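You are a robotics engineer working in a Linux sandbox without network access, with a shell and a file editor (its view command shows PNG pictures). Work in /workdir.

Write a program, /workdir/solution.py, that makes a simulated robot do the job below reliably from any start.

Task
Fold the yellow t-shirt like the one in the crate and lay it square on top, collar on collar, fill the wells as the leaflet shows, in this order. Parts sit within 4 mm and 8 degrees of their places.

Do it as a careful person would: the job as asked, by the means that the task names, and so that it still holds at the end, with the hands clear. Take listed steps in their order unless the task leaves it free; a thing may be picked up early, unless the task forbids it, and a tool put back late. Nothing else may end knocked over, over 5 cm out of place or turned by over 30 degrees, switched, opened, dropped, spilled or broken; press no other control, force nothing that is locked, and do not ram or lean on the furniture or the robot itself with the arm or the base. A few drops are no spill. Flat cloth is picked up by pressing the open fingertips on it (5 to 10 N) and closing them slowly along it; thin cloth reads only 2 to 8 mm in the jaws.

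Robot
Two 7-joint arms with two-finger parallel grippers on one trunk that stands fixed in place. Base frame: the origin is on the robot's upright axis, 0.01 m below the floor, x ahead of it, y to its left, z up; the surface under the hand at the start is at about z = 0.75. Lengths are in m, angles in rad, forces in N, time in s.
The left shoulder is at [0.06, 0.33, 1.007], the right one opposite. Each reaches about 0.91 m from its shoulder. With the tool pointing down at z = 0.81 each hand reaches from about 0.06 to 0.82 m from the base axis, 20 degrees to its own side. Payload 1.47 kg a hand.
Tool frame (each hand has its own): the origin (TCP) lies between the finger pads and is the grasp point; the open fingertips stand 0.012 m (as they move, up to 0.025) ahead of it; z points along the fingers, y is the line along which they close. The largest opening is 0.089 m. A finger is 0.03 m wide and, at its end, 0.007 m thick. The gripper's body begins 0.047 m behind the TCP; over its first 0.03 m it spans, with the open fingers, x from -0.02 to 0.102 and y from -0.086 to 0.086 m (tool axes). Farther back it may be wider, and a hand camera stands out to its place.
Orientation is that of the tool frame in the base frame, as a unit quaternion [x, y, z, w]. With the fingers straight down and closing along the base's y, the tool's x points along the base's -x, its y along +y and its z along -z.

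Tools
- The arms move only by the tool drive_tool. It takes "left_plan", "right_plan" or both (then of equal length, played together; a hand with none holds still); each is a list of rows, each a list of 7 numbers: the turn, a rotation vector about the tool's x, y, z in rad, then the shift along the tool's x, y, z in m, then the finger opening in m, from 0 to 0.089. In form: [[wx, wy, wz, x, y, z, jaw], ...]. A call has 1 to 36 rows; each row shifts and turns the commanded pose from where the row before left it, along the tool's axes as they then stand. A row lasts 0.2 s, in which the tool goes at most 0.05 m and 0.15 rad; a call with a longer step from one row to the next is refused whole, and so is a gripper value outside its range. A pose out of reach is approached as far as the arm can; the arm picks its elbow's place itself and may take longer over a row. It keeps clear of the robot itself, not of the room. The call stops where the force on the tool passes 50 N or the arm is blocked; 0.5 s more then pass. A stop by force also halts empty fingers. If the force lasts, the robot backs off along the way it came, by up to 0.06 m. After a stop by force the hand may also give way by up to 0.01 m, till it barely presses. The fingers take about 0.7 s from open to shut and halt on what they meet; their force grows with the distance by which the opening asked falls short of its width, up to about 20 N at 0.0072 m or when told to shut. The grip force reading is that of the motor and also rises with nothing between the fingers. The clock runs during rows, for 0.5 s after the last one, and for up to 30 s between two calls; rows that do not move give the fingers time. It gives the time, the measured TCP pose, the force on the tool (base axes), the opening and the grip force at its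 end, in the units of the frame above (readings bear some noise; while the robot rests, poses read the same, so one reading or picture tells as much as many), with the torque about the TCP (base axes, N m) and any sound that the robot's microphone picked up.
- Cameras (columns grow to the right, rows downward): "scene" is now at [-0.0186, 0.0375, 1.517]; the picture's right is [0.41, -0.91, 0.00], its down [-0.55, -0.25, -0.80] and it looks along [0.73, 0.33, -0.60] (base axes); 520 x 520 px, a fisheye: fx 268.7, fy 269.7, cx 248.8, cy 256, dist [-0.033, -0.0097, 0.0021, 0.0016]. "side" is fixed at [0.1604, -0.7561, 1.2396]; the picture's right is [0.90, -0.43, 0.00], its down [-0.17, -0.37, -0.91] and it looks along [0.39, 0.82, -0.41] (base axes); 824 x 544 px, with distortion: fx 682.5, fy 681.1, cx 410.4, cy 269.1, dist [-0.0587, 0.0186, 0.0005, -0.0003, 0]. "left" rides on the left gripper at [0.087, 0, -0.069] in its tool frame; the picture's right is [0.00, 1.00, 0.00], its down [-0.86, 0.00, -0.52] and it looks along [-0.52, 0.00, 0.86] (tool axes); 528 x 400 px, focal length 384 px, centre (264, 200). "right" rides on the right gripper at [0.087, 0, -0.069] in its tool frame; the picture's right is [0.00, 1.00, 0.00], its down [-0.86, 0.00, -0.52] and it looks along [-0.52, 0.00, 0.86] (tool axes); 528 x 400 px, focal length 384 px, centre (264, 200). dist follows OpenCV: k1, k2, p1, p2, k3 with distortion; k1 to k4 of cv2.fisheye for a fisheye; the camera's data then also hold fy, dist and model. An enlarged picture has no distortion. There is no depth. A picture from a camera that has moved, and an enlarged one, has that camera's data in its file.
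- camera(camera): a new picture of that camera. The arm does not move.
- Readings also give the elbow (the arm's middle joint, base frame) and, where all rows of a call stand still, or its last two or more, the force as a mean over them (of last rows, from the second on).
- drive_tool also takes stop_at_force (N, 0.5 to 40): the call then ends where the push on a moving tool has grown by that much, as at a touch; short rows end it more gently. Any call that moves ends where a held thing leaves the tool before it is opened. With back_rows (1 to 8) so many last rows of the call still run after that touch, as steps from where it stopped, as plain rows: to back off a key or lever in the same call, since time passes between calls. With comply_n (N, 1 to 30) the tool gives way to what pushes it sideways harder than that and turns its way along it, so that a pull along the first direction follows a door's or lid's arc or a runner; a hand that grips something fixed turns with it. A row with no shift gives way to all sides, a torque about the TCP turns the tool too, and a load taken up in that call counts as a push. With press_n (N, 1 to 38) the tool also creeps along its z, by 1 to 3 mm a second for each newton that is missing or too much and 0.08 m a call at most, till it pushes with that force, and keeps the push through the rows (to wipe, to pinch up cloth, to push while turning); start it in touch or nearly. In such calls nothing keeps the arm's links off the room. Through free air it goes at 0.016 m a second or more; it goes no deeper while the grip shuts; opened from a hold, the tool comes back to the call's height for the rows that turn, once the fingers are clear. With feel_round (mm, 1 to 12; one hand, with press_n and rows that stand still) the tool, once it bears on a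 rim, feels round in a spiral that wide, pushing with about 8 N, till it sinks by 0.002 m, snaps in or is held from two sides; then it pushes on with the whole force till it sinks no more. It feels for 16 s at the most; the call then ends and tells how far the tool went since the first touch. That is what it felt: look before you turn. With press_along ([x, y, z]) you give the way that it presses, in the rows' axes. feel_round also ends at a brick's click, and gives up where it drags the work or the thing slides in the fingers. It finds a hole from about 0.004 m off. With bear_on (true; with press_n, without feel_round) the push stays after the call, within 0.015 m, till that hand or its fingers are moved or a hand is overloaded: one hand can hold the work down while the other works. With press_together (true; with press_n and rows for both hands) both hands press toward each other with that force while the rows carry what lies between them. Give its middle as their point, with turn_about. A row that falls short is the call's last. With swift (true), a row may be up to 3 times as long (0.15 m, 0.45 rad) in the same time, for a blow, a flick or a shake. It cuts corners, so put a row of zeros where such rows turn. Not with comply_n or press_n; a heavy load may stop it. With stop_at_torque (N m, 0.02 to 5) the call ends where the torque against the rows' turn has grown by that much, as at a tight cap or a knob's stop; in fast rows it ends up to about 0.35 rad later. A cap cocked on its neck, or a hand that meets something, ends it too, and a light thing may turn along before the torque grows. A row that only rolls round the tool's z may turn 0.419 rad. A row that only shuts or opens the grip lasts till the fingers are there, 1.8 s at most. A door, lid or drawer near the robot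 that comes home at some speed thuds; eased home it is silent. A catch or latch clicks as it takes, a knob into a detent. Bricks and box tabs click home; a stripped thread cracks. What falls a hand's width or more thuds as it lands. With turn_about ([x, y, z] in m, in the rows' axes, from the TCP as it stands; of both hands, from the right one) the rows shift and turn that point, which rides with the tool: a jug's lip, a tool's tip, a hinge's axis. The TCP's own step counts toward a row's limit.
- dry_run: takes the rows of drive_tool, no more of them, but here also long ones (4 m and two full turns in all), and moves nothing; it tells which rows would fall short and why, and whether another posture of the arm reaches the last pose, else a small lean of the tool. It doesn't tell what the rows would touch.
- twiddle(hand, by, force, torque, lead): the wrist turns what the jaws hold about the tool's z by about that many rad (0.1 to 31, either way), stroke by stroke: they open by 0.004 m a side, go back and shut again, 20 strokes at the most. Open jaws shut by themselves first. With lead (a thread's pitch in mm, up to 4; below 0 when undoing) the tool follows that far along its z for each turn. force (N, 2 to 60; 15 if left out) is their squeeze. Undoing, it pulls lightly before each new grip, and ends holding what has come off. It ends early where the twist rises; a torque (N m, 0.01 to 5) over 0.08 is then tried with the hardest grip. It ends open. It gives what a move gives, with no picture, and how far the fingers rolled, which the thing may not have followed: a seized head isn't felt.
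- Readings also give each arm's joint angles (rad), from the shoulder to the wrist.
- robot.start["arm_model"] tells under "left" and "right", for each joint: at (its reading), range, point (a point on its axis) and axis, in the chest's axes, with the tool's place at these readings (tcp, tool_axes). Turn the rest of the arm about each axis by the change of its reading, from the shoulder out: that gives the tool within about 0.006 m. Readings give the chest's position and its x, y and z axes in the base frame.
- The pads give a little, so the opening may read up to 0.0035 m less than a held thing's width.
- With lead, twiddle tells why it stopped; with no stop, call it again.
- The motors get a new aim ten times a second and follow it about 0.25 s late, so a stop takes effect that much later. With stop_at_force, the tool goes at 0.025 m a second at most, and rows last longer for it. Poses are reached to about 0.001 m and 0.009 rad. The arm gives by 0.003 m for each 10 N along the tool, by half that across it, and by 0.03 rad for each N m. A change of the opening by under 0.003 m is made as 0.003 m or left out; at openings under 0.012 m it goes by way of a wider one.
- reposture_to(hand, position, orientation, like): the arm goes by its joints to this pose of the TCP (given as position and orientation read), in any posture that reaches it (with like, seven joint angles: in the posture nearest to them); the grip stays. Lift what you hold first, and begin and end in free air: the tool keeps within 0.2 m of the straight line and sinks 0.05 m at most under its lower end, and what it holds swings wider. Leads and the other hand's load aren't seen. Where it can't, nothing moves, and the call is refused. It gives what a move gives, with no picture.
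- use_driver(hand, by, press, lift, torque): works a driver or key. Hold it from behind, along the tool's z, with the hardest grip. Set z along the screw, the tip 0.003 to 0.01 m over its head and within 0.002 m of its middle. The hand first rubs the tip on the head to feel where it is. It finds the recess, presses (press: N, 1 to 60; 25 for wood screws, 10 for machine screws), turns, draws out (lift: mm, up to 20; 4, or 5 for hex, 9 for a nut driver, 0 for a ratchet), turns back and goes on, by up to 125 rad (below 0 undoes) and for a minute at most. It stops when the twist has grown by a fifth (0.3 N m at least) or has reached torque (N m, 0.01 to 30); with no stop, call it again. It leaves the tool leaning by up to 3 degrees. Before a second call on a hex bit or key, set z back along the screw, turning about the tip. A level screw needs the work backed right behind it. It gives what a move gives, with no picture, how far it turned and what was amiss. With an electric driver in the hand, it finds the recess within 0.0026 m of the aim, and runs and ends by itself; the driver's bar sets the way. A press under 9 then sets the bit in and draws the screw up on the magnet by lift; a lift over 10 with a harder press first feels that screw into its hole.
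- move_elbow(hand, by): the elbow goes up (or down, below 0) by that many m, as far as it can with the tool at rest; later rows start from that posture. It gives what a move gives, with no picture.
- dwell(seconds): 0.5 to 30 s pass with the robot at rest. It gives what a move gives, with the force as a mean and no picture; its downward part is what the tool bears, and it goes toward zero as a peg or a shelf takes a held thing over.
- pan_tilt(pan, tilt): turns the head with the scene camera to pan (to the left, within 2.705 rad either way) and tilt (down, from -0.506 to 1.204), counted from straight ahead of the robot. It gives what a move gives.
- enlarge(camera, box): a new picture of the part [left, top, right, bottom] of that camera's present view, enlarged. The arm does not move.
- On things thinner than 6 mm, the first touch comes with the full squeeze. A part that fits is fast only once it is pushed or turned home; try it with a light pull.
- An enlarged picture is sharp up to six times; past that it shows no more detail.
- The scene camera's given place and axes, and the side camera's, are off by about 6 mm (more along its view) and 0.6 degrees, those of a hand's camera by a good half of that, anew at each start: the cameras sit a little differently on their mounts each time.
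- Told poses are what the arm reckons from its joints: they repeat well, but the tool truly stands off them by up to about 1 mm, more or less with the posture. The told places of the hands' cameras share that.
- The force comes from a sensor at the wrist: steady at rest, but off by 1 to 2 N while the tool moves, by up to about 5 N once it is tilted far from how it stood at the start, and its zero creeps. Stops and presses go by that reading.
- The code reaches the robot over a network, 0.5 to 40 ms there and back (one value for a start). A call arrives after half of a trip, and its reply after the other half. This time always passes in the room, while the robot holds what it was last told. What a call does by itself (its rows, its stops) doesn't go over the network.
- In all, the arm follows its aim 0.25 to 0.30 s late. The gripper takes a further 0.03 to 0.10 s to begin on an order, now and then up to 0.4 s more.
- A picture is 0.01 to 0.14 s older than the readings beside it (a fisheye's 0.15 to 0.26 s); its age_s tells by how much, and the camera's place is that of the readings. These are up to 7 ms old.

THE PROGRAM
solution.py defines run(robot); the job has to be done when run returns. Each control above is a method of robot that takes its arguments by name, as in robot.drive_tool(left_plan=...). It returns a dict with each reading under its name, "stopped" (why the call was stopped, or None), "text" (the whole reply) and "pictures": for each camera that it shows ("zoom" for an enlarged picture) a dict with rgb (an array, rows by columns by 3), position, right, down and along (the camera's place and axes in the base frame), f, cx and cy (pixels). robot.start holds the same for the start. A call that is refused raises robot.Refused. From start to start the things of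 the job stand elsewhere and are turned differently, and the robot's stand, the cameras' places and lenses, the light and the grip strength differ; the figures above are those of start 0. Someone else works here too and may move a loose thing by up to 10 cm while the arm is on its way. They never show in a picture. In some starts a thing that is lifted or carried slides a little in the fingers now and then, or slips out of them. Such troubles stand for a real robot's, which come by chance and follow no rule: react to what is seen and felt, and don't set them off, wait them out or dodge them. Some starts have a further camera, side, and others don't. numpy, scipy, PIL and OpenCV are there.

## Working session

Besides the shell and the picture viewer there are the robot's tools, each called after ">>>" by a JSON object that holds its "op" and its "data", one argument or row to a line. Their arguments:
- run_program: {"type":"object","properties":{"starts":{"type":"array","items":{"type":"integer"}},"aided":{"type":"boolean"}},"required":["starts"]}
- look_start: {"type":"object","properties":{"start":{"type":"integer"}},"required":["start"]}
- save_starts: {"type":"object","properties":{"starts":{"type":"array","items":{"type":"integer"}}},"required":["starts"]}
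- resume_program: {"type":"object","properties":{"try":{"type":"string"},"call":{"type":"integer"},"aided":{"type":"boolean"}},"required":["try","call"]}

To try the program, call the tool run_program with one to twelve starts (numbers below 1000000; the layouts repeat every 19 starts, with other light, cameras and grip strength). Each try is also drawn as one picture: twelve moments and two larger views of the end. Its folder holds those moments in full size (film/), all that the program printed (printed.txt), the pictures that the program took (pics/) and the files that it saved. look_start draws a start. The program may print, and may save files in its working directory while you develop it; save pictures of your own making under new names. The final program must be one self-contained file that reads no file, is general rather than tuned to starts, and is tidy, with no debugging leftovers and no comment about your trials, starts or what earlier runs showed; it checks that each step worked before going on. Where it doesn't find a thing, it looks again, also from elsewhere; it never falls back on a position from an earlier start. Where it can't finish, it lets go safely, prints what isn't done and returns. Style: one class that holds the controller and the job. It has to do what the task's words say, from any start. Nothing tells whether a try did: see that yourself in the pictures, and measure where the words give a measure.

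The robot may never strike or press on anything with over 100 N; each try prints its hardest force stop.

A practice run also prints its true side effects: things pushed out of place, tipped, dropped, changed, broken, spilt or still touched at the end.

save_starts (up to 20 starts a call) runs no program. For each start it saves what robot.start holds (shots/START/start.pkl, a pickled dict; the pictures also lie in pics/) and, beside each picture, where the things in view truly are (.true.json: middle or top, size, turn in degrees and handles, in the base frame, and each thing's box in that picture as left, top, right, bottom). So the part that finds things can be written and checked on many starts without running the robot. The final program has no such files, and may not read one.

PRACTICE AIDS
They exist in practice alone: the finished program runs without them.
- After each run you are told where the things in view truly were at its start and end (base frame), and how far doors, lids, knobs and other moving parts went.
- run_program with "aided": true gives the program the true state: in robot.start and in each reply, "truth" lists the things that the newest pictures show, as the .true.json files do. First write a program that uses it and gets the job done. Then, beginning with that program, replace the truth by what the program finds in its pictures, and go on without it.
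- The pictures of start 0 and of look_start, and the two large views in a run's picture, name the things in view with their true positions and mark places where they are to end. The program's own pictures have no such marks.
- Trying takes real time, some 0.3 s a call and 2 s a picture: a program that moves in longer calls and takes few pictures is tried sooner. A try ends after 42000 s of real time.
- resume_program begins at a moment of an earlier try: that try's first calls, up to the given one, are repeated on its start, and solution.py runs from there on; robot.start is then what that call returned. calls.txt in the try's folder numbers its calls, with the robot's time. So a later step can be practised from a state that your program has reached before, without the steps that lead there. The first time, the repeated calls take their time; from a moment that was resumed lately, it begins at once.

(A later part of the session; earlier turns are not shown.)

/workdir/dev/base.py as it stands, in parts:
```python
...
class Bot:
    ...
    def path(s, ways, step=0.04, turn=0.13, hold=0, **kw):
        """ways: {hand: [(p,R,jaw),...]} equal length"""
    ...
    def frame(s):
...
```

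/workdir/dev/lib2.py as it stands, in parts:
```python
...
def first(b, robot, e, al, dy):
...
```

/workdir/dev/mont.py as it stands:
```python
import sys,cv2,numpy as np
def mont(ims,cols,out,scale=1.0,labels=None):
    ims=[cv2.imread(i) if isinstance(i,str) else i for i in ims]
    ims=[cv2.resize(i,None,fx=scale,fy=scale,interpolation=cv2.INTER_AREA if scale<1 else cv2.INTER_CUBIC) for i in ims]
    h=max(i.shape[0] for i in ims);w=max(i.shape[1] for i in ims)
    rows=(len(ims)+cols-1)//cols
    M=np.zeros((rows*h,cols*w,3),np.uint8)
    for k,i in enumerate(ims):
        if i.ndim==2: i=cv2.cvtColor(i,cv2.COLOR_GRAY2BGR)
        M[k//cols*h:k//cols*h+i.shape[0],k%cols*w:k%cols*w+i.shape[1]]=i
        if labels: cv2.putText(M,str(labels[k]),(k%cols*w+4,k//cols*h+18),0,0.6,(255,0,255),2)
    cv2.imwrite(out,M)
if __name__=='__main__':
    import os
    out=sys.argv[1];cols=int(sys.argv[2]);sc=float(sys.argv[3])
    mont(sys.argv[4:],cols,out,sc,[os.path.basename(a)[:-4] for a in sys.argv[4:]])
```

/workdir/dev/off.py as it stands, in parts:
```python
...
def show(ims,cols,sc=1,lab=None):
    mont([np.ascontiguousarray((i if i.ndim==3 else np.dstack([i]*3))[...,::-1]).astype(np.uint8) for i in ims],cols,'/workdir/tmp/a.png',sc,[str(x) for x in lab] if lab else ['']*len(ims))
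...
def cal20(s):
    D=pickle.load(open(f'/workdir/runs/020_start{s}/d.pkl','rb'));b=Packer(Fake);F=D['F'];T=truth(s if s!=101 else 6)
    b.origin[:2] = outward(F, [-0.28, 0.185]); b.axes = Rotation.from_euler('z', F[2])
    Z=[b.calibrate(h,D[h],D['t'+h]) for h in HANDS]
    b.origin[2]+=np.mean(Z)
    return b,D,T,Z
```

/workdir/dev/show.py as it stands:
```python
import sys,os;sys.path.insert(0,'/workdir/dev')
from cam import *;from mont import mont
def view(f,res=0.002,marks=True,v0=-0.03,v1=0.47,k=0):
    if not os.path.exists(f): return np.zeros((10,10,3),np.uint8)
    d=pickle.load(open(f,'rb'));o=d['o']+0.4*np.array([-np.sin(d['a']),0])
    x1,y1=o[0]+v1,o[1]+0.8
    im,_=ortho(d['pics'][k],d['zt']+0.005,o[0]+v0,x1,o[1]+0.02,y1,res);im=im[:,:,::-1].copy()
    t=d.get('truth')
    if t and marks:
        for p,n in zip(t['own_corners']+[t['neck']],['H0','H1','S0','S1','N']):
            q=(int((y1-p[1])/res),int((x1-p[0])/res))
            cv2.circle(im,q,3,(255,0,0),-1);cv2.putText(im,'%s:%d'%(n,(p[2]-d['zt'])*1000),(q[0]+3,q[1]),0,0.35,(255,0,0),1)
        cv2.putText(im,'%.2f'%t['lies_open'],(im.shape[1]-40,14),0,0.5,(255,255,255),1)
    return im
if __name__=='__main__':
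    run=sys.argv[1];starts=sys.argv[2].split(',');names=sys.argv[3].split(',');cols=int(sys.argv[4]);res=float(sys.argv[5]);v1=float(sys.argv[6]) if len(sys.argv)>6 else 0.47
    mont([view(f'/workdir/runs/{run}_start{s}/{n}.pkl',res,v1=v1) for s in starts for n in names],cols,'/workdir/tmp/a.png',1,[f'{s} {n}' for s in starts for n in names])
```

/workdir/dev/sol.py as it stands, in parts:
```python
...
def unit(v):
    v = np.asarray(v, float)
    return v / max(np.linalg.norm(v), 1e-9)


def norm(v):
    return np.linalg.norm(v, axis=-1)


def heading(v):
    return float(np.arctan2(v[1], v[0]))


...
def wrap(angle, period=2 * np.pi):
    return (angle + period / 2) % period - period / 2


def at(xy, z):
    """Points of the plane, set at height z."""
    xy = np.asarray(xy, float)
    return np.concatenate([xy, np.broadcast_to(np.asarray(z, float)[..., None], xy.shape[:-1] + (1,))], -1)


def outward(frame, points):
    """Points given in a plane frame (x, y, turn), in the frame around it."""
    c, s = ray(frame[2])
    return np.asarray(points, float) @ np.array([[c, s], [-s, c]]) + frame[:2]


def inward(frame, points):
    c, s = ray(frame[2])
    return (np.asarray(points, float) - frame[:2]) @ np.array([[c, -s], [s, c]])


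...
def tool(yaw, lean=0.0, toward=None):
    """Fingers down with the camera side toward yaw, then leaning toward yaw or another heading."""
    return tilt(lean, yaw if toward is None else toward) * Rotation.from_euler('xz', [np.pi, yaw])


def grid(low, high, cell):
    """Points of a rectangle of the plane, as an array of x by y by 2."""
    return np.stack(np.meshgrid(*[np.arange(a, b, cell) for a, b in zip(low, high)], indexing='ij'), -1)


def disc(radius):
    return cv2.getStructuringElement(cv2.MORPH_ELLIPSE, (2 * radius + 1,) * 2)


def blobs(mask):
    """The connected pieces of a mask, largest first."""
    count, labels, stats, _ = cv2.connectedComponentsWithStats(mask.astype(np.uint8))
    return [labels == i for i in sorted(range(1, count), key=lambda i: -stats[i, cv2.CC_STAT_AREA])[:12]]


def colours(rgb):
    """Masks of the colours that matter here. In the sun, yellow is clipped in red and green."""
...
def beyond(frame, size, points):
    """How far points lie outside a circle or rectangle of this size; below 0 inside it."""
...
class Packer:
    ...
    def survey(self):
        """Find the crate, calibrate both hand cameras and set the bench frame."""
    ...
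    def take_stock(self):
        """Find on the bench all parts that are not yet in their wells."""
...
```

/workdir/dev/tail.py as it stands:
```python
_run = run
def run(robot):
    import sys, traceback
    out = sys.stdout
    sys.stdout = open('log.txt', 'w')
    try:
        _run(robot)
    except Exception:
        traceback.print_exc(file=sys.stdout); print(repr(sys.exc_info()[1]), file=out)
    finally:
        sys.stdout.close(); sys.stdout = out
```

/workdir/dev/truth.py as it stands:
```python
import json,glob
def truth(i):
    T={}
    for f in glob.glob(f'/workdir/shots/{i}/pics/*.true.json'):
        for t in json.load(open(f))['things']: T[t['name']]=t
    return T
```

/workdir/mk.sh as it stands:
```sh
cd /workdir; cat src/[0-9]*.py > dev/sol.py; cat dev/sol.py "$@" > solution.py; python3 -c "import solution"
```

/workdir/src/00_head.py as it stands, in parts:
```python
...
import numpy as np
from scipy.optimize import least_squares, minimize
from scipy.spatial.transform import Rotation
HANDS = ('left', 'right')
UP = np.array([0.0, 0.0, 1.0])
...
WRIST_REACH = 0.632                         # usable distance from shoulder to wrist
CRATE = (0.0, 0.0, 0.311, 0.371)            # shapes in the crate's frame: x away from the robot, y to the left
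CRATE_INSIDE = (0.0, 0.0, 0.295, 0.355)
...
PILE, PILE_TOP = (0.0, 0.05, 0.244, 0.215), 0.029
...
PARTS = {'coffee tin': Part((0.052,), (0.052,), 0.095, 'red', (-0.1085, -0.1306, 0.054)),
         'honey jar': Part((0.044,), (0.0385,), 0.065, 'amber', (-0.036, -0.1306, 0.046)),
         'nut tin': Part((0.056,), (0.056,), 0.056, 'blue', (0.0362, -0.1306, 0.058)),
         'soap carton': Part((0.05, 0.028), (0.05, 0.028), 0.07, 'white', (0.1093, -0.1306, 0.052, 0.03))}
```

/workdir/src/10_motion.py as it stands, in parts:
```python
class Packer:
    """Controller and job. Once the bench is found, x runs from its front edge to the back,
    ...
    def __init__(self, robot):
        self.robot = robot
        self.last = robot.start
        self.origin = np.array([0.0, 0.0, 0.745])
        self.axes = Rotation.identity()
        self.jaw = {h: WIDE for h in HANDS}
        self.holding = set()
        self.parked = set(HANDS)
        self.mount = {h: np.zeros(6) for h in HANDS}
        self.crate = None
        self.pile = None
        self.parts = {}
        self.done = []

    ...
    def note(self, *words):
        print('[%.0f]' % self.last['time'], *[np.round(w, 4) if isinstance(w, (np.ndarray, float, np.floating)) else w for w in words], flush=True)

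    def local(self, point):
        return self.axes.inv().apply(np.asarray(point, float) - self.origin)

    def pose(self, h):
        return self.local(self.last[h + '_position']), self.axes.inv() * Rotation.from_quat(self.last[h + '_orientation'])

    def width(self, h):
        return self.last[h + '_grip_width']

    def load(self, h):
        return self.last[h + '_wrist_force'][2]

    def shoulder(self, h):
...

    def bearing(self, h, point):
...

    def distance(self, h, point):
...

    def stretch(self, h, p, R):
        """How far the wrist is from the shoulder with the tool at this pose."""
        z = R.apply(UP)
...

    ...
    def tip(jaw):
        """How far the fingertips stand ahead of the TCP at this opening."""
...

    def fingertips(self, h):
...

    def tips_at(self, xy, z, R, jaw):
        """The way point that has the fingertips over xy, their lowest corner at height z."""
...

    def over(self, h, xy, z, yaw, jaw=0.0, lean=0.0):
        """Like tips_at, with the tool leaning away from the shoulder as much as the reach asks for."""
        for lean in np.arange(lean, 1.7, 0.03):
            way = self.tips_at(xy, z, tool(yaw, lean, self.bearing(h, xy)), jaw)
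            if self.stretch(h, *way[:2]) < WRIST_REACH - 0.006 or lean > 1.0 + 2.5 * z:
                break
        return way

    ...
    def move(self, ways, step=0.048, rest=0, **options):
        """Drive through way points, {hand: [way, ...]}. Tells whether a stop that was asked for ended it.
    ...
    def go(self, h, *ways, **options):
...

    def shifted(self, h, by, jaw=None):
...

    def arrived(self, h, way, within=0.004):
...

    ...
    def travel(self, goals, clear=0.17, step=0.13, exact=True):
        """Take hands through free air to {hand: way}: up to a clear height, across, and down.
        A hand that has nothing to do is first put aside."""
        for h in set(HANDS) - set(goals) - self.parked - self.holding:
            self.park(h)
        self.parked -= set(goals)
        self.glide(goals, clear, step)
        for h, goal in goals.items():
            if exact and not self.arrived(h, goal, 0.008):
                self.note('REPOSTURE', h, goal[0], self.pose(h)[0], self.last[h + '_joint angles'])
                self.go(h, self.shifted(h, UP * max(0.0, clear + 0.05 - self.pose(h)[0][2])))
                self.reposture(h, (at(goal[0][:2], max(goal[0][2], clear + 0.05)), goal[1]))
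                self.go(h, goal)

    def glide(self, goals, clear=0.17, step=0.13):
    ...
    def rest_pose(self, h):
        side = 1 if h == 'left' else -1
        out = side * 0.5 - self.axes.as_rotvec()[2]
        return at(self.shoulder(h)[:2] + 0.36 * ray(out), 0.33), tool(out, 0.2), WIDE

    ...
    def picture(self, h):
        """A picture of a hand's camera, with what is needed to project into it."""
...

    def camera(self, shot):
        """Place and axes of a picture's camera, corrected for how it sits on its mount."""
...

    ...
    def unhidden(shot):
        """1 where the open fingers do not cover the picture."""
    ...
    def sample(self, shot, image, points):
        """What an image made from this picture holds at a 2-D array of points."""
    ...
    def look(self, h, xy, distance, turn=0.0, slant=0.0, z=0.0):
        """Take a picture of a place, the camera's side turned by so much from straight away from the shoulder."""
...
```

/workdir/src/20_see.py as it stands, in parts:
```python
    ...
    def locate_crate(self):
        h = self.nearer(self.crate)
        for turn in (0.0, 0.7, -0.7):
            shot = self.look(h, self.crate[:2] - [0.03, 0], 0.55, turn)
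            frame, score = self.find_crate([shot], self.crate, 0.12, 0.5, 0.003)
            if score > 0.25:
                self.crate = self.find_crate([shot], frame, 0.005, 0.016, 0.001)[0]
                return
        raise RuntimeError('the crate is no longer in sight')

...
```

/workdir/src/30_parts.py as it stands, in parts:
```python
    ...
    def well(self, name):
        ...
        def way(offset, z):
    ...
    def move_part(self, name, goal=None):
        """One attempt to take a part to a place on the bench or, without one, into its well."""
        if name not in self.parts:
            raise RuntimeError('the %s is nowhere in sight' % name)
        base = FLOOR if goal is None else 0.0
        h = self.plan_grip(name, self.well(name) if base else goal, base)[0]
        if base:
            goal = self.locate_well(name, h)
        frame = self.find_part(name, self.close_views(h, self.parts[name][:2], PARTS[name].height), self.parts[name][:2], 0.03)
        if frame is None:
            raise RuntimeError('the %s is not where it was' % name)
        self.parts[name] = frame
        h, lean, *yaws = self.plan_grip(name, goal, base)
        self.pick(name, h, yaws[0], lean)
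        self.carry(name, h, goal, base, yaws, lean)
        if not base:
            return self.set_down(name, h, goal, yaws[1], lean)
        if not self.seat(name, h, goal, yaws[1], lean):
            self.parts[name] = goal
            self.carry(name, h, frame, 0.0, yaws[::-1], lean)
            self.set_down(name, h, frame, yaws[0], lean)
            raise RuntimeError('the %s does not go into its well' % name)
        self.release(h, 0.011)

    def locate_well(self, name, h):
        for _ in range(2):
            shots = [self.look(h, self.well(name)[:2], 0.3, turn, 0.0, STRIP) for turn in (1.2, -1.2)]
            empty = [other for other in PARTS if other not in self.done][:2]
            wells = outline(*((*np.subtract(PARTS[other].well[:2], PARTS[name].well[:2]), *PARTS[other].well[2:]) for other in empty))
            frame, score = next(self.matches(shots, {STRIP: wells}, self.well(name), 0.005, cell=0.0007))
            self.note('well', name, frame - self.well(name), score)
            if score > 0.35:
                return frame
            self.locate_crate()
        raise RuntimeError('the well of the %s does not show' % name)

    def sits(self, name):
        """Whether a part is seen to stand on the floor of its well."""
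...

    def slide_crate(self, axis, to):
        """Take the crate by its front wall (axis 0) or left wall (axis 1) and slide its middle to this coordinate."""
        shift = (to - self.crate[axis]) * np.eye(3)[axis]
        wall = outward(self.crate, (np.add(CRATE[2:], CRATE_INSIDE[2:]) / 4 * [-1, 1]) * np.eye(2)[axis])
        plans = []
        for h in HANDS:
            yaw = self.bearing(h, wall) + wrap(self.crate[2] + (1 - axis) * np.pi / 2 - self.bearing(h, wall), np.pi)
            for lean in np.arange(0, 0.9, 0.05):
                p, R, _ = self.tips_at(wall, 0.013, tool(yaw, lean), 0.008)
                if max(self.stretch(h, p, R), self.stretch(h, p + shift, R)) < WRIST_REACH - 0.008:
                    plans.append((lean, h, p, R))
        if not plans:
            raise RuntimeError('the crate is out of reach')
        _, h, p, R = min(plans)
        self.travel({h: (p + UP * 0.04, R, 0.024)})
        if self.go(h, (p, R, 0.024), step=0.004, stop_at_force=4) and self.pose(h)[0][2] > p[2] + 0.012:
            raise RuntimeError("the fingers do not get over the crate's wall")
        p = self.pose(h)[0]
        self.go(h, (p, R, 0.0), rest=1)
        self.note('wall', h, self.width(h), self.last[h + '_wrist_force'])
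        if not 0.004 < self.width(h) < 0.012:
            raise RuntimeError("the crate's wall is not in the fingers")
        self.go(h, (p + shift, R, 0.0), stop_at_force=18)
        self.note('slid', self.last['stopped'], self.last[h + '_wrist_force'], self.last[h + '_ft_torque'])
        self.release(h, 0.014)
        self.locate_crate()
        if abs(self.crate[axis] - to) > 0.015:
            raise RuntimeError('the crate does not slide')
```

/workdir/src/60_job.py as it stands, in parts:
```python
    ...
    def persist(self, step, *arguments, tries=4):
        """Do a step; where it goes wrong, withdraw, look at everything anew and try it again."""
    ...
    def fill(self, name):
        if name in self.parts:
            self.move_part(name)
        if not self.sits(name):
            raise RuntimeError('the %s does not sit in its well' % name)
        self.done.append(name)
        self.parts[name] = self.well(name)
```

```bash
cd /workdir
python3 - <<'E'
s=open('src/30_parts.py').read()
s=s[:s.index("    def slide_crate")]+'''    def wall_grip(self, h, x, frames):
        """Way points that have a hand on the crate's left wall with the crate in each of these frames, or None."""
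        for lean in np.arange(0, 1.0, 0.05):
            ways = [self.tips_at(outward(frame, [x, (CRATE[3] + CRATE_INSIDE[3]) / 4]), 0.013, tool(frame[2], lean), 0.0) for frame in frames]
            if max(self.stretch(h, *way[:2]) for way in ways) < WRIST_REACH - 0.008:
                return ways
        return None

    def slide_crate(self, goal):
        """Slide the crate to a frame, with one hand on its wall and the fingers of the other in a well."""
        for _ in range(4):
            if norm(self.crate[:2] - goal[:2]) < 0.008:
                return
            frames, hole = (self.crate, goal), next(iter(PARTS.values())).well
            h, ways = 'left', dict(left=self.wall_grip('left', hole[0], frames), right=[
                self.tips_at(outward(frame, hole[:2]), 0.014, tool(frame[2]), 0.026) for frame in frames])
            if not ways[h]:
                h, ways = 'right', dict(right=self.wall_grip('right', 0.0, (self.crate, self.crate + [0, 0.07, 0])))
            if not ways[h]:
                raise RuntimeError('the crate is out of reach')
            self.travel({k: (w[0][0] + UP * 0.035, w[0][1], 0.024 if k == h else 0.014) for k, w in ways.items()})
            if self.move({k: [(*w[0][:2], self.jaw[k])] for k, w in ways.items()}, 0.004, stop_at_force=5):
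                raise RuntimeError('the fingers do not get a hold on the crate')
            self.move({k: w[:1] for k, w in ways.items()}, rest=1)
            if not 0.004 < self.width(h) < 0.012:
                raise RuntimeError("the crate's wall is not in the fingers")
            stuck = self.move({k: w[1:] for k, w in ways.items()}, stop_at_force=18)
            self.note('slid', stuck, [self.last[k + '_wrist_force'] for k in ways])
            self.move({k: [self.shifted(k, UP * z, 0.022) for z in (0, 0, 0.05)] for k in ways}, 0.03)
            self.locate_crate()
            if stuck:
                break
        raise RuntimeError('the crate does not slide')
'''
s=s.replace("self.parts[name][:2], 0.03)","self.parts[name][:2], 0.02, trusting=True)")
s=s.replace("""            if score > 0.35:
                return frame""","""            if score > 0.35:
                self.crate = self.crate + frame - self.well(name)
                return frame""")
s=s.replace("self.well(name), 0.005, cell","self.well(name), 0.01, cell")
open('src/30_parts.py','w').write(s)
s=open('src/20_see.py').read()
s=s.replace("frame, 0.005, 0.016, 0.001)","frame, 0.012, 0.024, 0.001)")
open('src/20_see.py','w').write(s)
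s=open('src/60_job.py').read()
s=s.replace("""        if name in self.parts:
            self.move_part(name)
        if not self.sits(name):
            raise RuntimeError('the %s does not sit in its well' % name)
""","""        there = name not in self.parts or norm(self.parts[name][:2] - self.well(name)[:2]) < 0.02
        if not (there and self.sits(name)):
            self.move_part(name)
            if not self.sits(name):
                raise RuntimeError('the %s does not sit in its well' % name)
""")
open('src/60_job.py','w').write(s)
s=open('src/10_motion.py').read()
s=s.replace("""        self.glide(goals, clear, step)
        for h""","""        self.glide(goals, clear, step)
        if exact and not all(self.arrived(h, goal) for h, goal in goals.items()):
            self.move({h: [goal] for h, goal in goals.items()}, rest=1)
        for h""")
open('src/10_motion.py','w').write(s)
E
cat > src/40_clothsee.py <<'E'

    # ------------------------------------------------------------------ seeing the shirt

    def cloth_in(self, shots, XY, z):
        """Mask of the largest piece of shirt that the pictures show on a grid at height z."""
        votes, count = 0.0, 0.0
        for shot in shots:
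            tint = colours(cv2.GaussianBlur(shot['rgb'], (0, 0), 0.8))
            seen = self.sample(shot, self.unhidden(shot), at(XY, z)) > 0.99
            votes = votes + seen * self.sample(shot, tint['yellow'].astype(np.float32), at(XY, z))
            count = count + seen
        mask = (votes > 0.6 * count) & (XY[..., 0] > 0)
        mask &= beyond(self.crate, CRATE[2:], XY) > 0.012 if z < PILE_TOP else True
        pieces = blobs(cv2.morphologyEx(mask.astype(np.uint8), cv2.MORPH_OPEN, disc(1)))
        if not pieces or pieces[0].sum() * CELL ** 2 < 0.012:
            raise RuntimeError('the shirt is nowhere in sight')
        return binary_fill_holes(pieces[0])
E
sed -i 's/^from scipy.optimize/from scipy.ndimage import binary_fill_holes\nfrom scipy.optimize/; s/^PILE, PILE_TOP.*/&\nCELL = 0.002                                # grid on which cloth is mapped/' src/00_head.py
cat > tmp/v.py <<'E'
import sys;sys.path.insert(0,'dev')
from off import *
ims=[];S=[100, 101, 103, 104, 105, 108, 109, 114, 115, 118]
for s in S:
    b,D,T,Z=cal20(s);b.crate=np.array([.283,-.185,0]);c=b.local(T['yellow t-shirt']['centre'])[:2]
    XY=grid(c-0.18,c+0.18,CELL);m=b.cloth_in(D['heap'],XY,0.006)
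    im=b.sample(D['heap'][1],D['heap'][1]['rgb'],at(XY,0.006));im[m&~(cv2.erode(m.astype(np.uint8),disc(1))>0)]=(0,0,255)
    P=XY[m];r=norm(P-P.mean(0));t=P[r.argmax()];S1=b.local(T['yellow t-shirt']['own_corners'][3])[:2]
    far=norm(P-t)>0.1
    print(s,round(len(P)*CELL**2,4),t-S1,round(r.max(),3),round(r[far].max(),3))
    im[norm(XY-S1)<0.004]=(255,0,0)
    ims.append(im[::-1,::-1])
show(ims,5,1.5,S)
E
python3 tmp/v.py
```

```text
100 0.0343 [-0.0094  0.0028] 0.143 0.14
101 0.0351 [-0.0082  0.0042] 0.144 0.141
103 0.0346 [-0.006   0.0046] 0.144 0.14
104 0.0349 [-0.0128  0.0041] 0.145 0.141
105 0.0354 [-0.0066  0.0058] 0.146 0.142
108 0.0353 [-0.008   0.0064] 0.145 0.143
109 0.0351 [-0.0078  0.0011] 0.144 0.144
114 0.0362 [-0.0125  0.0042] 0.147 0.142
115 0.0354 [-0.0081  0.0028] 0.146 0.142
118 0.0355 [-0.0066  0.0073] 0.146 0.143
```

View /workdir/tmp/a.png

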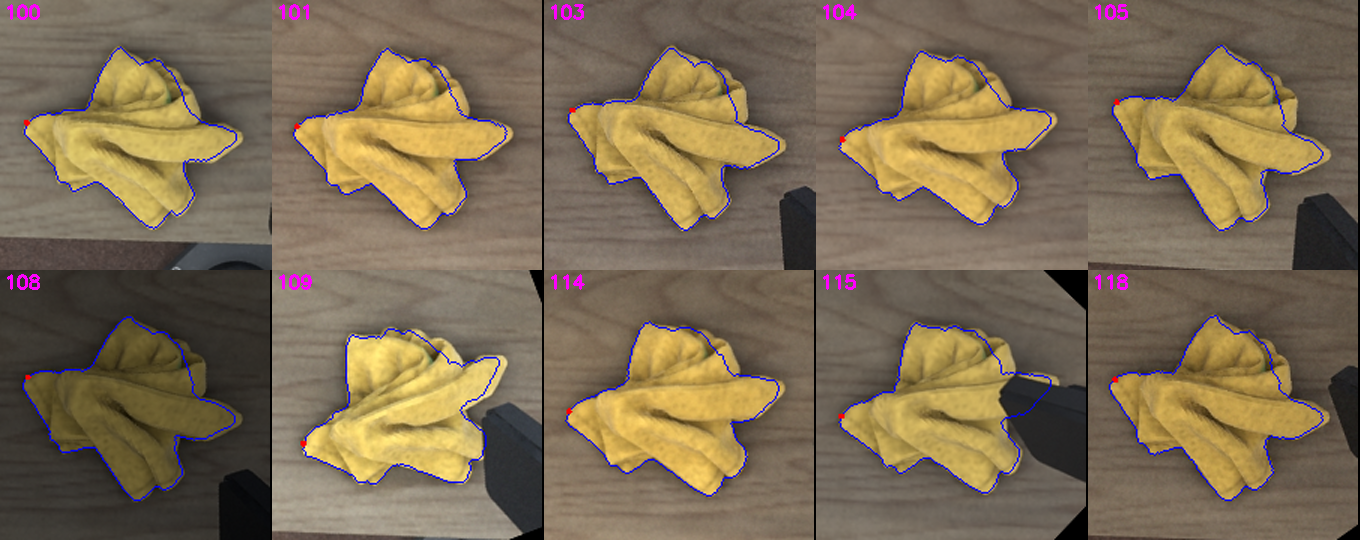

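```bash
cd /workdir && python3 dev/show.py 014 5,8,12,43,15,16,18,24,27,31,34,35 s1,s2 6 0.0028 0.47
```

```text
(no output)
```

View /workdir/tmp/a.png

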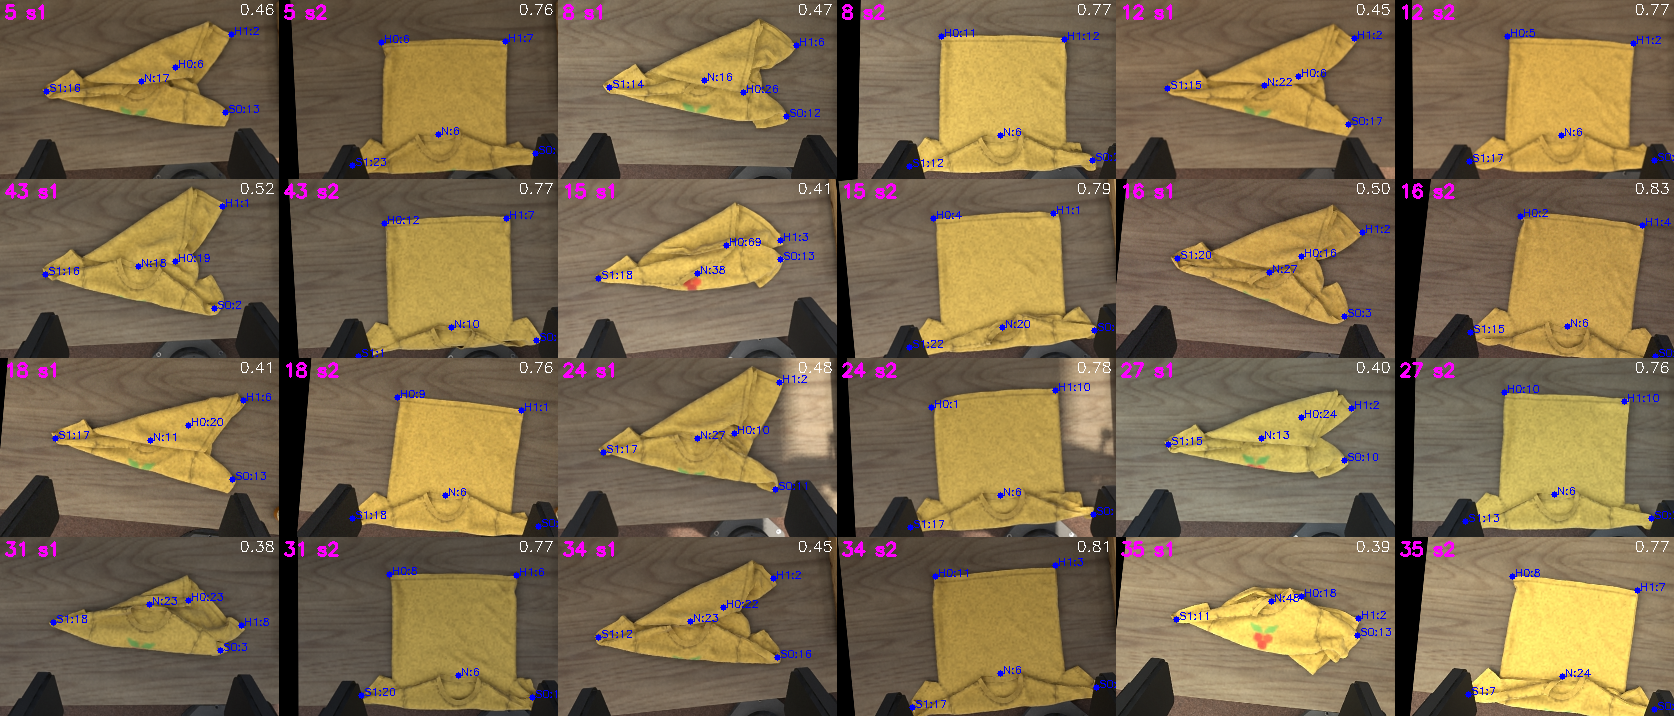

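```bash
cd /workdir && cat >> dev/off.py <<'E'
def old(f):
    d=pickle.load(open(f,'rb'));b=Packer(Fake);b.origin=np.array([*d['o'],d['zt']]);b.axes=Rotation.from_euler('z',d['a']);b.crate=np.array([.29,-.185,0])
    S=[dict(hand='left',rgb=np.ascontiguousarray(p['rgb']),f=p['f'],position=np.array(p['position']),centre=np.array([p['cx'],p['cy']])-0.5,axes=np.array([p['right'],p['down'],p['along']]).T) for p in d['pics']]
    return b,S,b.local(d['truth']['own_corners']+[d['truth']['neck']])[:,:2]
E
cat > tmp/v.py <<'E'
import sys;sys.path.insert(0,'dev')
from off import *
XY=grid([0,0],[.56,.8],CELL)
for f in sorted(glob.glob('runs/01[34]*/s1.pkl')):
    b,S,K=old(f);P=XY[b.cloth_in(S,XY,0.005)];a=P[P[:,1].argmax()];r=norm(P-a);th=np.arctan2(P[:,0]-a[0],a[1]-P[:,1])
    o=[]
    for lim in (0.47,0.485,0.5):
        t0=th[r>lim].min();k=th<t0+0.07;g=P[k][r[k].argmax()];o.append('%3d/%d'%(1000*norm(g-K[2]),1000*r[k].max()))
    print(f[5:16],round(norm(K[2]-a),3),round(r.max(),3),*o,'H1-S0 %.2f'%norm(K[1]-K[2]))
ims=[]
for f in ['014_start43/s4','014_start16/s4','015_start43/f1','015_start43/f2']:
    b,S,K=old('runs/%s.pkl'%f)
    if 's4' in f: h=K[:2].mean(0);F=at(h,heading(h-K[4]));F0=F if '43' in f else F0
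    else: F=F0
    G=outward(F,grid([-.5,-.3],[.05,.3],0.00125));im=np.median([b.sample(s,s['rgb'],at(G,0.005)) for s in S[:3]],0).astype(np.uint8)
    im[::40,::4]=(0,0,255);im[::4,::40]=(0,0,255);ims.append(im[::-1,::-1])
show(ims,4,1)
E
python3 tmp/v.py
```

```text
013_start12 0.525 0.546  17/537  17/537  17/537 H1-S0 0.24
013_start15 0.496 0.532  13/508  15/510  15/510 H1-S0 0.06
013_start16 0.524 0.549   7/529   7/529   7/529 H1-S0 0.23
013_start18 0.519 0.547  36/515  23/523  12/526 H1-S0 0.15
013_start24 0.512 0.551   7/514   7/514   7/514 H1-S0 0.29
013_start27 0.513 0.531  18/512  18/512   4/517 H1-S0 0.12
013_start31 0.517 0.539  36/508  20/518  14/523 H1-S0 0.16
013_start34 0.525 0.54  10/532  10/532  10/532 H1-S0 0.25
013_start35 0.522 0.539   6/527   6/527   6/527 H1-S0 0.20
013_start43 0.5 0.535   9/507  20/509  20/509 H1-S0 0.25
013_start5/ 0.504 0.533   7/509   7/509  10/511 H1-S0 0.19
013_start8/ 0.524 0.531   7/531   7/531   7/531 H1-S0 0.20
014_start12 0.525 0.553  15/539  15/539  15/539 H1-S0 0.24
014_start15 0.516 0.53  34/505  20/512   6/522 H1-S0 0.05
014_start16 0.515 0.541   6/520   6/520   9/521 H1-S0 0.24
014_start18 0.523 0.553  12/532  12/532  12/532 H1-S0 0.22
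014_start24 0.506 0.552   5/509   5/509   5/509 H1-S0 0.30
014_start27 0.507 0.539  10/512   8/513   8/513 H1-S0 0.15
014_start31 0.484 0.544  18/501  18/501  51/517 H1-S0 0.09
014_start34 0.515 0.531   8/520   8/520   8/520 H1-S0 0.22
014_start35 0.525 0.532  60/507  46/509  34/514 H1-S0 0.05
014_start43 0.493 0.543  16/508  20/509  28/510 H1-S0 0.29
014_start5/ 0.52 0.552  18/529  16/530  16/530 H1-S0 0.22
014_start8/ 0.52 0.555  11/525  11/525  11/525 H1-S0 0.20
```

View /workdir/tmp/a.png

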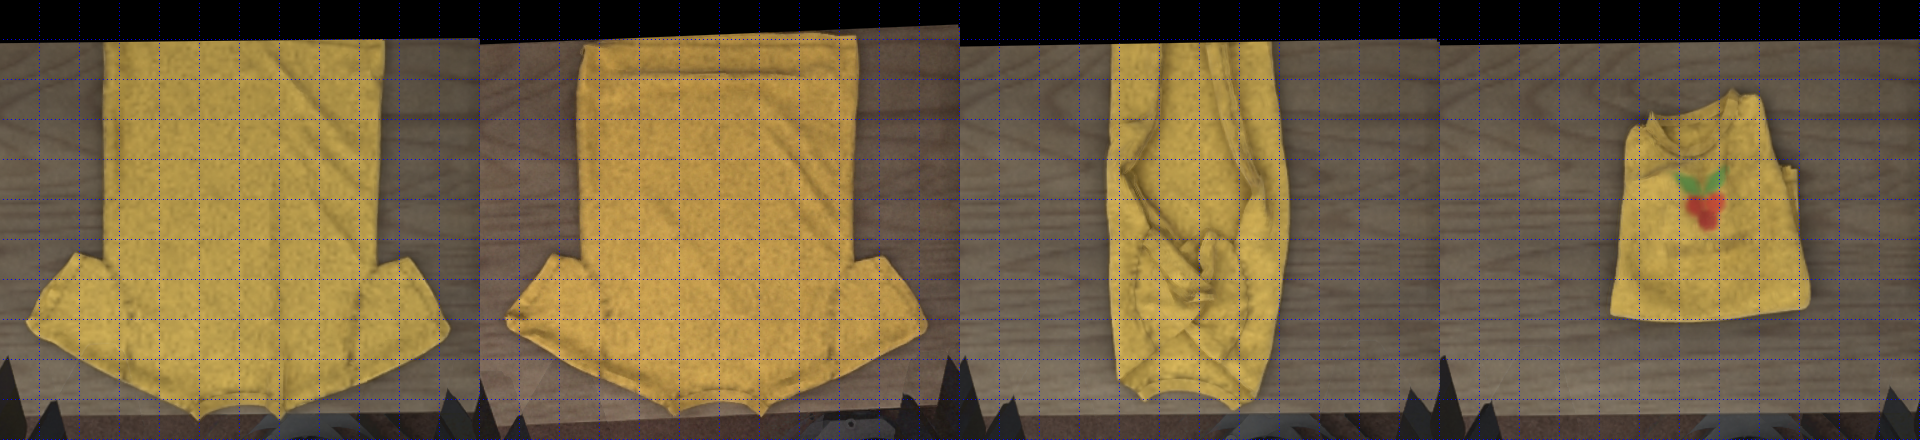

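```bash
cd /workdir && python3 - <<'E'
s=open('src/00_head.py').read().rstrip()+'''

# The left half of the shirt's outline when it lies flat, from the middle of its hem, with the collar toward the robot.
SHIRT = np.array([(0, 0), (0, 0.175), (-0.283, 0.17), (-0.27, 0.207), (-0.36, 0.265), (-0.472, 0.053), (-0.458, 0)])


'''
s=s.replace("UP = ","SIDE = dict(left=1, right=-1)\nUP = ")
open('src/00_head.py','w').write(s)
s=open('src/10_motion.py').read()
s=s.replace('''as the reach asks for."""
''','''as the reach asks for."""
        yaw = np.clip(yaw, self.bearing(h, xy) - 2.8, self.bearing(h, xy) + 2.8)
''')
s=s.replace("""        side = 1 if h == 'left' else -1
        out = side * 0.5""","""        out = SIDE[h] * 0.5""")
open('src/10_motion.py','w').write(s)
E
cat >> src/40_clothsee.py <<'E'

    def observe(self, middle, distance=0.6):
        """Map the shirt on the bench from two sides. Gives the points that it covers."""
        aims = [np.add(middle, [0, side * 0.2 * distance]) for side in (1, -1)]
        self.shots = [self.look('left', aim, distance, -self.bearing('left', aim)) for aim in aims]
        self.cloth = self.cloth_in(self.shots, self.bench, 0.005)
        return self.bench[self.cloth]

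    def outside(self, points):
        """How far points lie outside the shirt as it was last mapped; below 0 inside it."""
        out, inside = (cv2.distanceTransform(m.astype(np.uint8), cv2.DIST_L2, 5) for m in (~self.cloth, self.cloth))
        index = ((points - self.bench[0, 0]) / CELL).astype(np.float32)
        return CELL * cv2.remap(out - inside, index[None, :, ::-1], None, cv2.INTER_LINEAR, borderMode=cv2.BORDER_REPLICATE)[0]

    def fit_shirt(self):
        """The frame of the spread shirt, and how far its body and its top are from lying flat."""
        half = np.concatenate([np.linspace(a, b, int(norm(b - a) / 0.01), endpoint=False) for a, b in zip(SHIRT, SHIRT[1:])])
        edge = np.concatenate([half, half * [1, -1]])
        body = edge[:, 0] > -0.24
        cloth = self.bench[self.cloth]
        hem = np.percentile(cloth[:, 0], 99)
        start = np.array([hem, cloth[cloth[:, 0] > hem - 0.2, 1].mean(), 0.0])
        frame = least_squares(lambda x: self.outside(outward(start + x - 1, edge[body])), np.ones(3),
                              loss='soft_l1', f_scale=0.003, diff_step=0.003).x - 1 + start
        off = abs(self.outside(outward(frame, edge)))
        return frame, np.percentile(off[body], 95), np.percentile(off[~body & (outward(frame, edge)[:, 0] > -0.01)], 90)

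    @staticmethod
    def corner(cloth, tip, inset):
        """Where and with what heading of the tool to pinch a corner of the cloth."""
        out = unit(tip - cloth[norm(cloth - tip) < 0.05].mean(0))
        return tip - inset * out, wrap(heading(out) + np.pi / 2, np.pi)

    @staticmethod
    def box(cloth):
        """Frame and size of the smallest rectangle round the cloth that lies roughly along the bench's axes."""
        boxes = []
        for turn in np.arange(-0.5, 0.5, 0.01):
            low, high = np.percentile(inward(np.array([0, 0, turn]), cloth), [0.5, 99.5], axis=0)
            boxes.append((np.prod(high - low), turn, outward(np.array([0, 0, turn]), (low + high) / 2), high - low))
        _, turn, middle, size = min(boxes)
        return at(middle, turn), size
E
sed -i 's/^        self.pile = None/        self.bench = grid([-0.02, -0.3], [0.6, 0.82], CELL)\n        self.shots = []\n        self.cloth = None/' src/10_motion.py
cat > src/45_cloth.py <<'E'

    # ------------------------------------------------------------------ handling the shirt

    def level_way(self, h, places, z, yaw, jaw, lean=0.0):
        """Heading and lean, near those asked, that put both fingertips evenly on each of the places."""
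        options = sorted((abs(turn) + 1.5 * more, yaw + turn, lean + more)
                         for turn in np.arange(-0.6, 0.61, 0.1) for more in np.arange(0, 1.11 - lean, 0.05))
        for _, yaw, lean in options:
            if all(self.stretch(h, *self.tips_at(xy, z, tool(yaw, lean), jaw)[:2]) < WRIST_REACH for xy in places):
                return yaw, lean
        raise RuntimeError('the shirt is out of reach')

    def touch(self, ways, force):
        """Set fingertips down near way points, one hand after the other. Gives the way points that press with force."""
        self.travel({h: (p + UP * 0.018, R, jaw) for h, (p, R, jaw) in ways.items()}, clear=0.12)
        pressed = {}
        for h, (p, R, jaw) in ways.items():
            idle = self.load(h)
            self.go(h, (p - UP * 0.006, R, jaw), step=0.004, stop_at_force=3)
            pressed[h] = self.pose(h)[0] - UP * np.clip(force - self.load(h) + idle, -8, force) * 0.0003, R, jaw
            self.note('touch', h, self.pose(h)[0] - p, self.load(h) - idle)
        return pressed

    def pinch(self, grips, jaw=0.05, lean=0.0, z=0.0):
        """Pinch up cloth at {hand: (place, heading of the tool)}. Gives the headings used."""
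        poses = {h: self.level_way(h, [xy], z, yaw, jaw, lean) for h, (xy, yaw) in grips.items()}
        ways = self.touch({h: self.tips_at(grips[h][0], z, tool(*poses[h]), jaw) for h in grips}, 5)
        self.move({h: [(p, R, jaw), (p - R.apply(UP) * (self.tip(0) - self.tip(jaw)), R, 0.0)] for h, (p, R, _) in ways.items()})
        self.note('pinch', {h: (np.round(grips[h][0], 3).tolist(), np.round(poses[h], 2).tolist(), self.width(h)) for h in grips})
        if min(map(self.width, grips)) < 0.0007:
            raise RuntimeError('the fingers have missed the cloth')
        self.holding |= set(grips)
        return {h: poses[h][0] for h in grips}

    def lead(self, ways, **options):
        """Move with cloth in the fingers, and check that it is still there."""
        self.move(ways, **options)
        self.note('lead', [(np.round(self.pose(h)[0] - ways[h][-1][0], 3).tolist(), self.width(h)) for h in ways])
        if min(map(self.width, ways)) < 0.0004:
            raise RuntimeError('the cloth has slipped from the fingers')

    def let_go(self, *hands, jaw=0.03):
        self.holding -= set(hands)
        self.move({h: [self.shifted(h, UP * z, jaw) for z in (0.002, 0.004, 0.09)] for h in hands})

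    def abreast(self, span, yaws, *stops):
        """Way points for both hands, span apart, at stops (frame of their middle, height, least lean)."""
        return {h: [self.over(h, outward(np.array(frame), [0, SIDE[h] * span / 2]), z, yaws[h], lean=lean)
                    for frame, z, lean in stops] for h in HANDS}

    def work_line(self):
        """Where across the bench the shirt is spread."""
        return self.crate[1] + CRATE[3] / 2 + 0.31

    def fan_out(self, cloth, tip, twist):
        """Lift the shirt by a tip till it hangs free, turn it, and lay it out toward the left."""
        place, yaw = self.corner(cloth, tip, 0.012)
        yaw = self.pinch(dict(left=(place, yaw)), 0.06)['left']
        y, turned = self.work_line(), 0.2 + twist
        self.lead(dict(left=[self.over('left', xy, z, yaw + share * (turned - yaw)) for xy, z, share in (
            (place, 0.1, 0), ((place + [0.14, y]) / 2, 0.45, 0.3), ((0.14, y), 0.58, 0.65), ((0.238, y - 0.21), 0.58, 1))]), rest=4)
        self.lead(dict(left=[self.over('left', xy, z, turned) for xy, z in (
            ((0.226, y + 0.03), 0.29), ((0.214, y + 0.27), 0.04), ((0.21, y + 0.35), 0.012))]), step=0.1)
        self.let_go('left')

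    def spread(self, cloth):
        """Take the fanned shirt by both cuffs, stretch it, and lay it toward the robot with its top over the edge."""
        apex = cloth[cloth[:, 1].argmax()]
        away, angle = norm(cloth - apex), np.arctan2(cloth[:, 0] - apex[0], apex[1] - cloth[:, 1])
        nearest = angle[away > min(0.495, away.max() - 0.02)].min()
        cuff = cloth[np.argmax(away * (angle < nearest + 0.07))]
        grips = dict(left=self.corner(cloth, apex, 0.008), right=self.corner(cloth, cuff, 0.008))
        yaws, y, square = self.pinch(grips), self.work_line(), dict(left=0.0, right=0.0)
        ways = self.abreast(0.44, yaws, (at((apex + cuff) / 2, heading(apex - cuff) - np.pi / 2), 0.1, 0))
        self.lead({h: ways[h] + high for h, high in self.abreast(0.43, square, ((0.2, y, 0), 0.43, 0)).items()})
        self.lead(self.abreast(0.53, square, ((0.2, y, 0), 0.43, 0)), stop_at_force=3)
        span = norm(self.fingertips('left') - self.fingertips('right')) - 0.015
        self.note('span', span)
        y -= np.clip(2 * (self.distance('right', (0.35, y - span / 2)) - 0.85), 0, 0.08)
        over = self.V.get('over', 0.04)
        self.lead(self.abreast(span, square, ((0.35, y, 0), 0.4, 0)), rest=3)
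        self.lead(self.abreast(span, square, *(((x, y, 0), z, lean) for x, z, lean in (
            (0.34, 0.36, 0), (0.16, 0.18, 0.4), (0.03, 0.05, 0.3), (-over, 0.012, 0.1)))))
        self.let_go('left')
        self.press_slide('left', np.array([0.265 - over, y]), [(0.265 - self.V.get('feed', 0.1), y), (0.375, self.work_line())], 'right')

    def press_slide(self, h, place, path, other=None):
        """Press open fingertips on the shirt and slide it along a path, once the other hand has let go."""
        R = tool(*self.level_way(h, [place, *path], 0.0, 0.0, 0.085))
        p, R, jaw = self.touch({h: self.tips_at(place, 0.0, R, 0.085)}, 6)[h]
        self.go(h, (p, R, jaw))
        if other:
            self.let_go(other)
        for xy in path:
            self.go(h, (p + at(xy - place, 0.0), R, jaw), step=0.015, rest=1)
            self.note('slide', self.load(h), self.pose(h)[0] - p - at(xy - place, 0.0))
            self.snap('slide')
        self.go(h, self.shifted(h, UP * 0.08))

    def fold_over(self, start, end):
        """Pinch the cloth's edge and lay it over in an arc."""
        yaw = self.pinch(dict(left=(start, wrap(heading(end - start) + np.pi / 2, np.pi))))['left']
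        R, top = self.pose('left')[1], 0.42 * norm(end - start)
        self.lead(dict(left=[self.tips_at(start + share * (end - start), 0.013 + rise * top, R, 0.0)
                             for share, rise in ((0.04, 0.25), (0.18, 0.65), (0.5, 1), (0.82, 0.65), (1, 0))]))
        if self.V.get('stroke'):
            self.holding.clear()
            on = end + 0.035 * unit(end - start)
            self.go('left', *(self.tips_at(xy, z, R, 0.024) for xy, z in ((end, 0.012), (end, 0.011), (on, 0.011), (on, 0.08))), step=0.03)
        else:
            self.let_go('left')

    def fold_sides(self, frame):
        for side in (1, -1):
            low = next((x for x in np.arange(-0.04, -0.11, -0.01) if self.distance('left', outward(frame, [x, side * 0.17])) < 0.83), -0.11)
            hem, mid, sleeve = (low, 0.166, 0.066), (-0.2, 0.162, 0.06), (-0.325, 0.228, -0.006)
            for x, start, end in ((hem, mid, sleeve), (sleeve, mid, hem), ((-0.3, 0.214, 0.004), hem))[self.V.get('order', 0)]:
                self.fold_over(*outward(frame, [[x, side * start], [x, side * end]]))

    def fold_in_half(self, cloth, y):
        """Take the strip by both shoulders, draw it back to line y, and lay the shoulders on the hem."""
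        frame, size = self.box(cloth)
        strip, span = inward(frame, cloth), 0.176
        x = np.mean([strip[abs(strip[:, 1] - side * (span / 2 - 0.01)) < 0.005, 0].min() for side in (1, -1)]) + 0.014
        yaws = {h: SIDE[h] * np.pi / 2 for h in HANDS}
        self.pinch({h: (outward(frame, [x, SIDE[h] * span / 2]), frame[2] + yaws[h]) for h in HANDS}, 0.06)
        back = max(self.shoulder('left')[0] + 0.25, -0.16)
        self.lead(self.abreast(span, yaws, (at(outward(frame, [x, 0]), frame[2]), 0.03, 0), *(
            ((back + on, y, 0), z, 0) for on, z in ((0, 0.04), (0.035, 0.077), (0.13, 0.11), (0.31, 0.11)))))
        self.shots = [self.picture(h) for h in HANDS]
        self.snap('mid')
        hem = back + 0.40
        self.lead(self.abreast(span, yaws, ((hem - 0.04, y, 0), 0.06, 0), ((hem - 0.012, y, 0), 0.02, 0)), step=0.04)
        self.let_go(*HANDS)

    def lay_on_pile(self, cloth):
        """Take the folded shirt by its two far corners and lay it on the one in the crate, fold first."""
        frame, size = self.box(cloth)
        pack = inward(frame, cloth)
        x = min(pack[abs(pack[:, 1] - side * (size[1] / 2 - 0.025)) < 0.005, 0].max() for side in (1, -1)) - 0.018
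        across = pack[abs(pack[:, 0] - x + 0.005) < 0.005, 1]
        middle, span = (across.max() + across.min()) / 2, max(np.ptp(across) - 0.016, 0.18)
        yaws = self.pinch({h: (outward(frame, [x, middle + SIDE[h] * span / 2]), frame[2] + 0.15) for h in HANDS}, 0.06, 0.3)
        pile, hang = at(outward(self.crate, PILE[:2]), self.crate[2]), x + size[0] / 2

        def stop(base, back, z):
            return at(outward(base, [x - back * hang, middle]), base[2]), z, 0.3

        high = hang + PILE_TOP + 0.035
        self.lead(self.abreast(span, yaws, stop(frame, 0.05, 0.05), stop(frame, 0.4, high)))
        yaws = {h: pile[2] for h in HANDS}
        self.lead(self.abreast(span, yaws, stop(pile, 0.9, high), stop(pile, 1.03, high - 0.02)), step=0.03, rest=2)
        self.snap('hang')
        self.lead(self.abreast(span, yaws, *(stop(pile, back, PILE_TOP + 0.008 + rise * hang)
                                             for back, rise in ((0.97, 0.93), (0.5, 0.6), (0.12, 0.22), (0, 0)))), step=0.03)
        self.let_go(*HANDS, jaw=0.05)
E
cat >> src/60_job.py <<'E'

    def plan_transfer(self):
        """Where to fold the shirt in half and where to have the crate, so that both hands reach both places."""
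        plans = []
        for y in self.work_line() + np.arange(-0.1, 0.11, 0.01):
            for shift in np.arange(0, y - 0.16 - self.crate[1] - CRATE[3] / 2, 0.01):
                crate = self.crate + [0, shift, 0]
                far = [self.distance(h, outward(crate, [0.1, PILE[1] + SIDE[h] * 0.1])) - 0.015 for h in HANDS]
                far += [self.distance('right', (0.25, y - 0.1)), 0.76]
                plans.append((max(far) + 0.02 * shift + 0.05 * abs(y - self.work_line()), y, shift))
        self.note('transfer', np.array(min(plans)))
        return min(plans)[1], self.crate + [0, min(plans)[2], 0]
E
cat > dev/hooks.py <<'E'

import os, pickle, time
START = int(os.getcwd().split('start')[-1].split('_')[0]) if 'start' in os.getcwd() else -1
class Dev(Packer):
    V = {}; count = 0; t0 = time.time()
    def snap(self, name):
        r = self.robot.camera(camera='scene'); self.count += 1
        cv2.imwrite('c%02d_%s.png' % (self.count, name), r['pictures']['scene']['rgb'][..., ::-1])
        self.tell(name, r)
        if name == 'mid': self.dump(name)
    def tell(self, name, r):
        for t in r.get('truth') or []:
            if t['name'] == 'yellow t-shirt':
                self.keys = self.local(t['own_corners'] + [t['neck']])
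                self.note('TRUE', name, '%.0fmin' % ((time.time() - self.t0) / 60), np.round(1000 * self.keys).astype(int).tolist(), t['lies_open'], 'top', t['top_z'] - self.origin[2])
    def dump(self, name):
        pickle.dump({k: v for k, v in self.__dict__.items() if k not in ('robot', 'bench', 'last')}, open('o%02d_%s.pkl' % (self.count, name), 'wb'))
    def observe(self, *a, **k):
        P = super().observe(*a, **k); self.count += 1
        self.tell('obs', self.robot.camera(camera='left')); self.dump('obs')
        return P
E
cat > dev/d3.py <<'E'

def run(robot):
    b = Dev(robot); k = START % 12
    b.V = dict(over=[0.025, 0.05][k % 2], feed=[0.09, 0.12][k // 2 % 2], order=k % 3, stroke=k // 3 % 2); b.note(b.V)
    robot.pan_tilt(pan=0.4, tilt=0.85)
    b.survey(); b.take_stock()
    b.persist(b.clear_bench, -0.1)
    y = b.work_line()
    P = b.observe((0.22, y + 0.12)); d = P - P.mean(0)
    b.fan_out(P, P[np.argmax(norm(d) + 0.3 * d[:, 1])], -np.pi)
    b.spread(b.observe((0.22, y + 0.08)))
    b.observe((0.24, y)); frame, body, top = b.fit_shirt(); b.note('FIT', frame, body, top)
    if body > 0.015 or top > 0.03: return
    b.fold_sides(frame)
    y2, goal = b.plan_transfer()
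    b.fold_in_half(b.observe((0.24, y)), y2)
    P = b.observe((0.16, y2), 0.45); b.note('BOX', *b.box(P))
    b.persist(b.slide_crate, goal); b.note(goal, b.crate)
    b.lay_on_pile(P)
    p = outward(b.crate, PILE[:2]); b.shots = [b.look('right', p + [0, s * 0.05], 0.42, 0, 0.25 + 0.25 * s) for s in (-1, 1)]; b.count += 1; b.tell('end', robot.camera(camera='right')); b.dump('end')
E
sh mk.sh dev/hooks.py dev/d3.py dev/tail.py
python3 -c "print([(s,s%19,s%12) for s in range(200,240)])"
```

```text
[(200, 10, 8), (201, 11, 9), (202, 12, 10), (203, 13, 11), (204, 14, 0), (205, 15, 1), (206, 16, 2), (207, 17, 3), (208, 18, 4), (209, 0, 5), (210, 1, 6), (211, 2, 7), (212, 3, 8), (213, 4, 9), (214, 5, 10), (215, 6, 11), (216, 7, 0), (217, 8, 1), (218, 9, 2), (219, 10, 3), (220, 11, 4), (221, 12, 5), (222, 13, 6), (223, 14, 7), (224, 15, 8), (225, 16, 9), (226, 17, 10), (227, 18, 11), (228, 0, 0), (229, 1, 1), (230, 2, 2), (231, 3, 3), (232, 4, 4), (233, 5, 5), (234, 6, 6), (235, 7, 7), (236, 8, 8), (237, 9, 9), (238, 10, 10), (239, 11, 11)]
```

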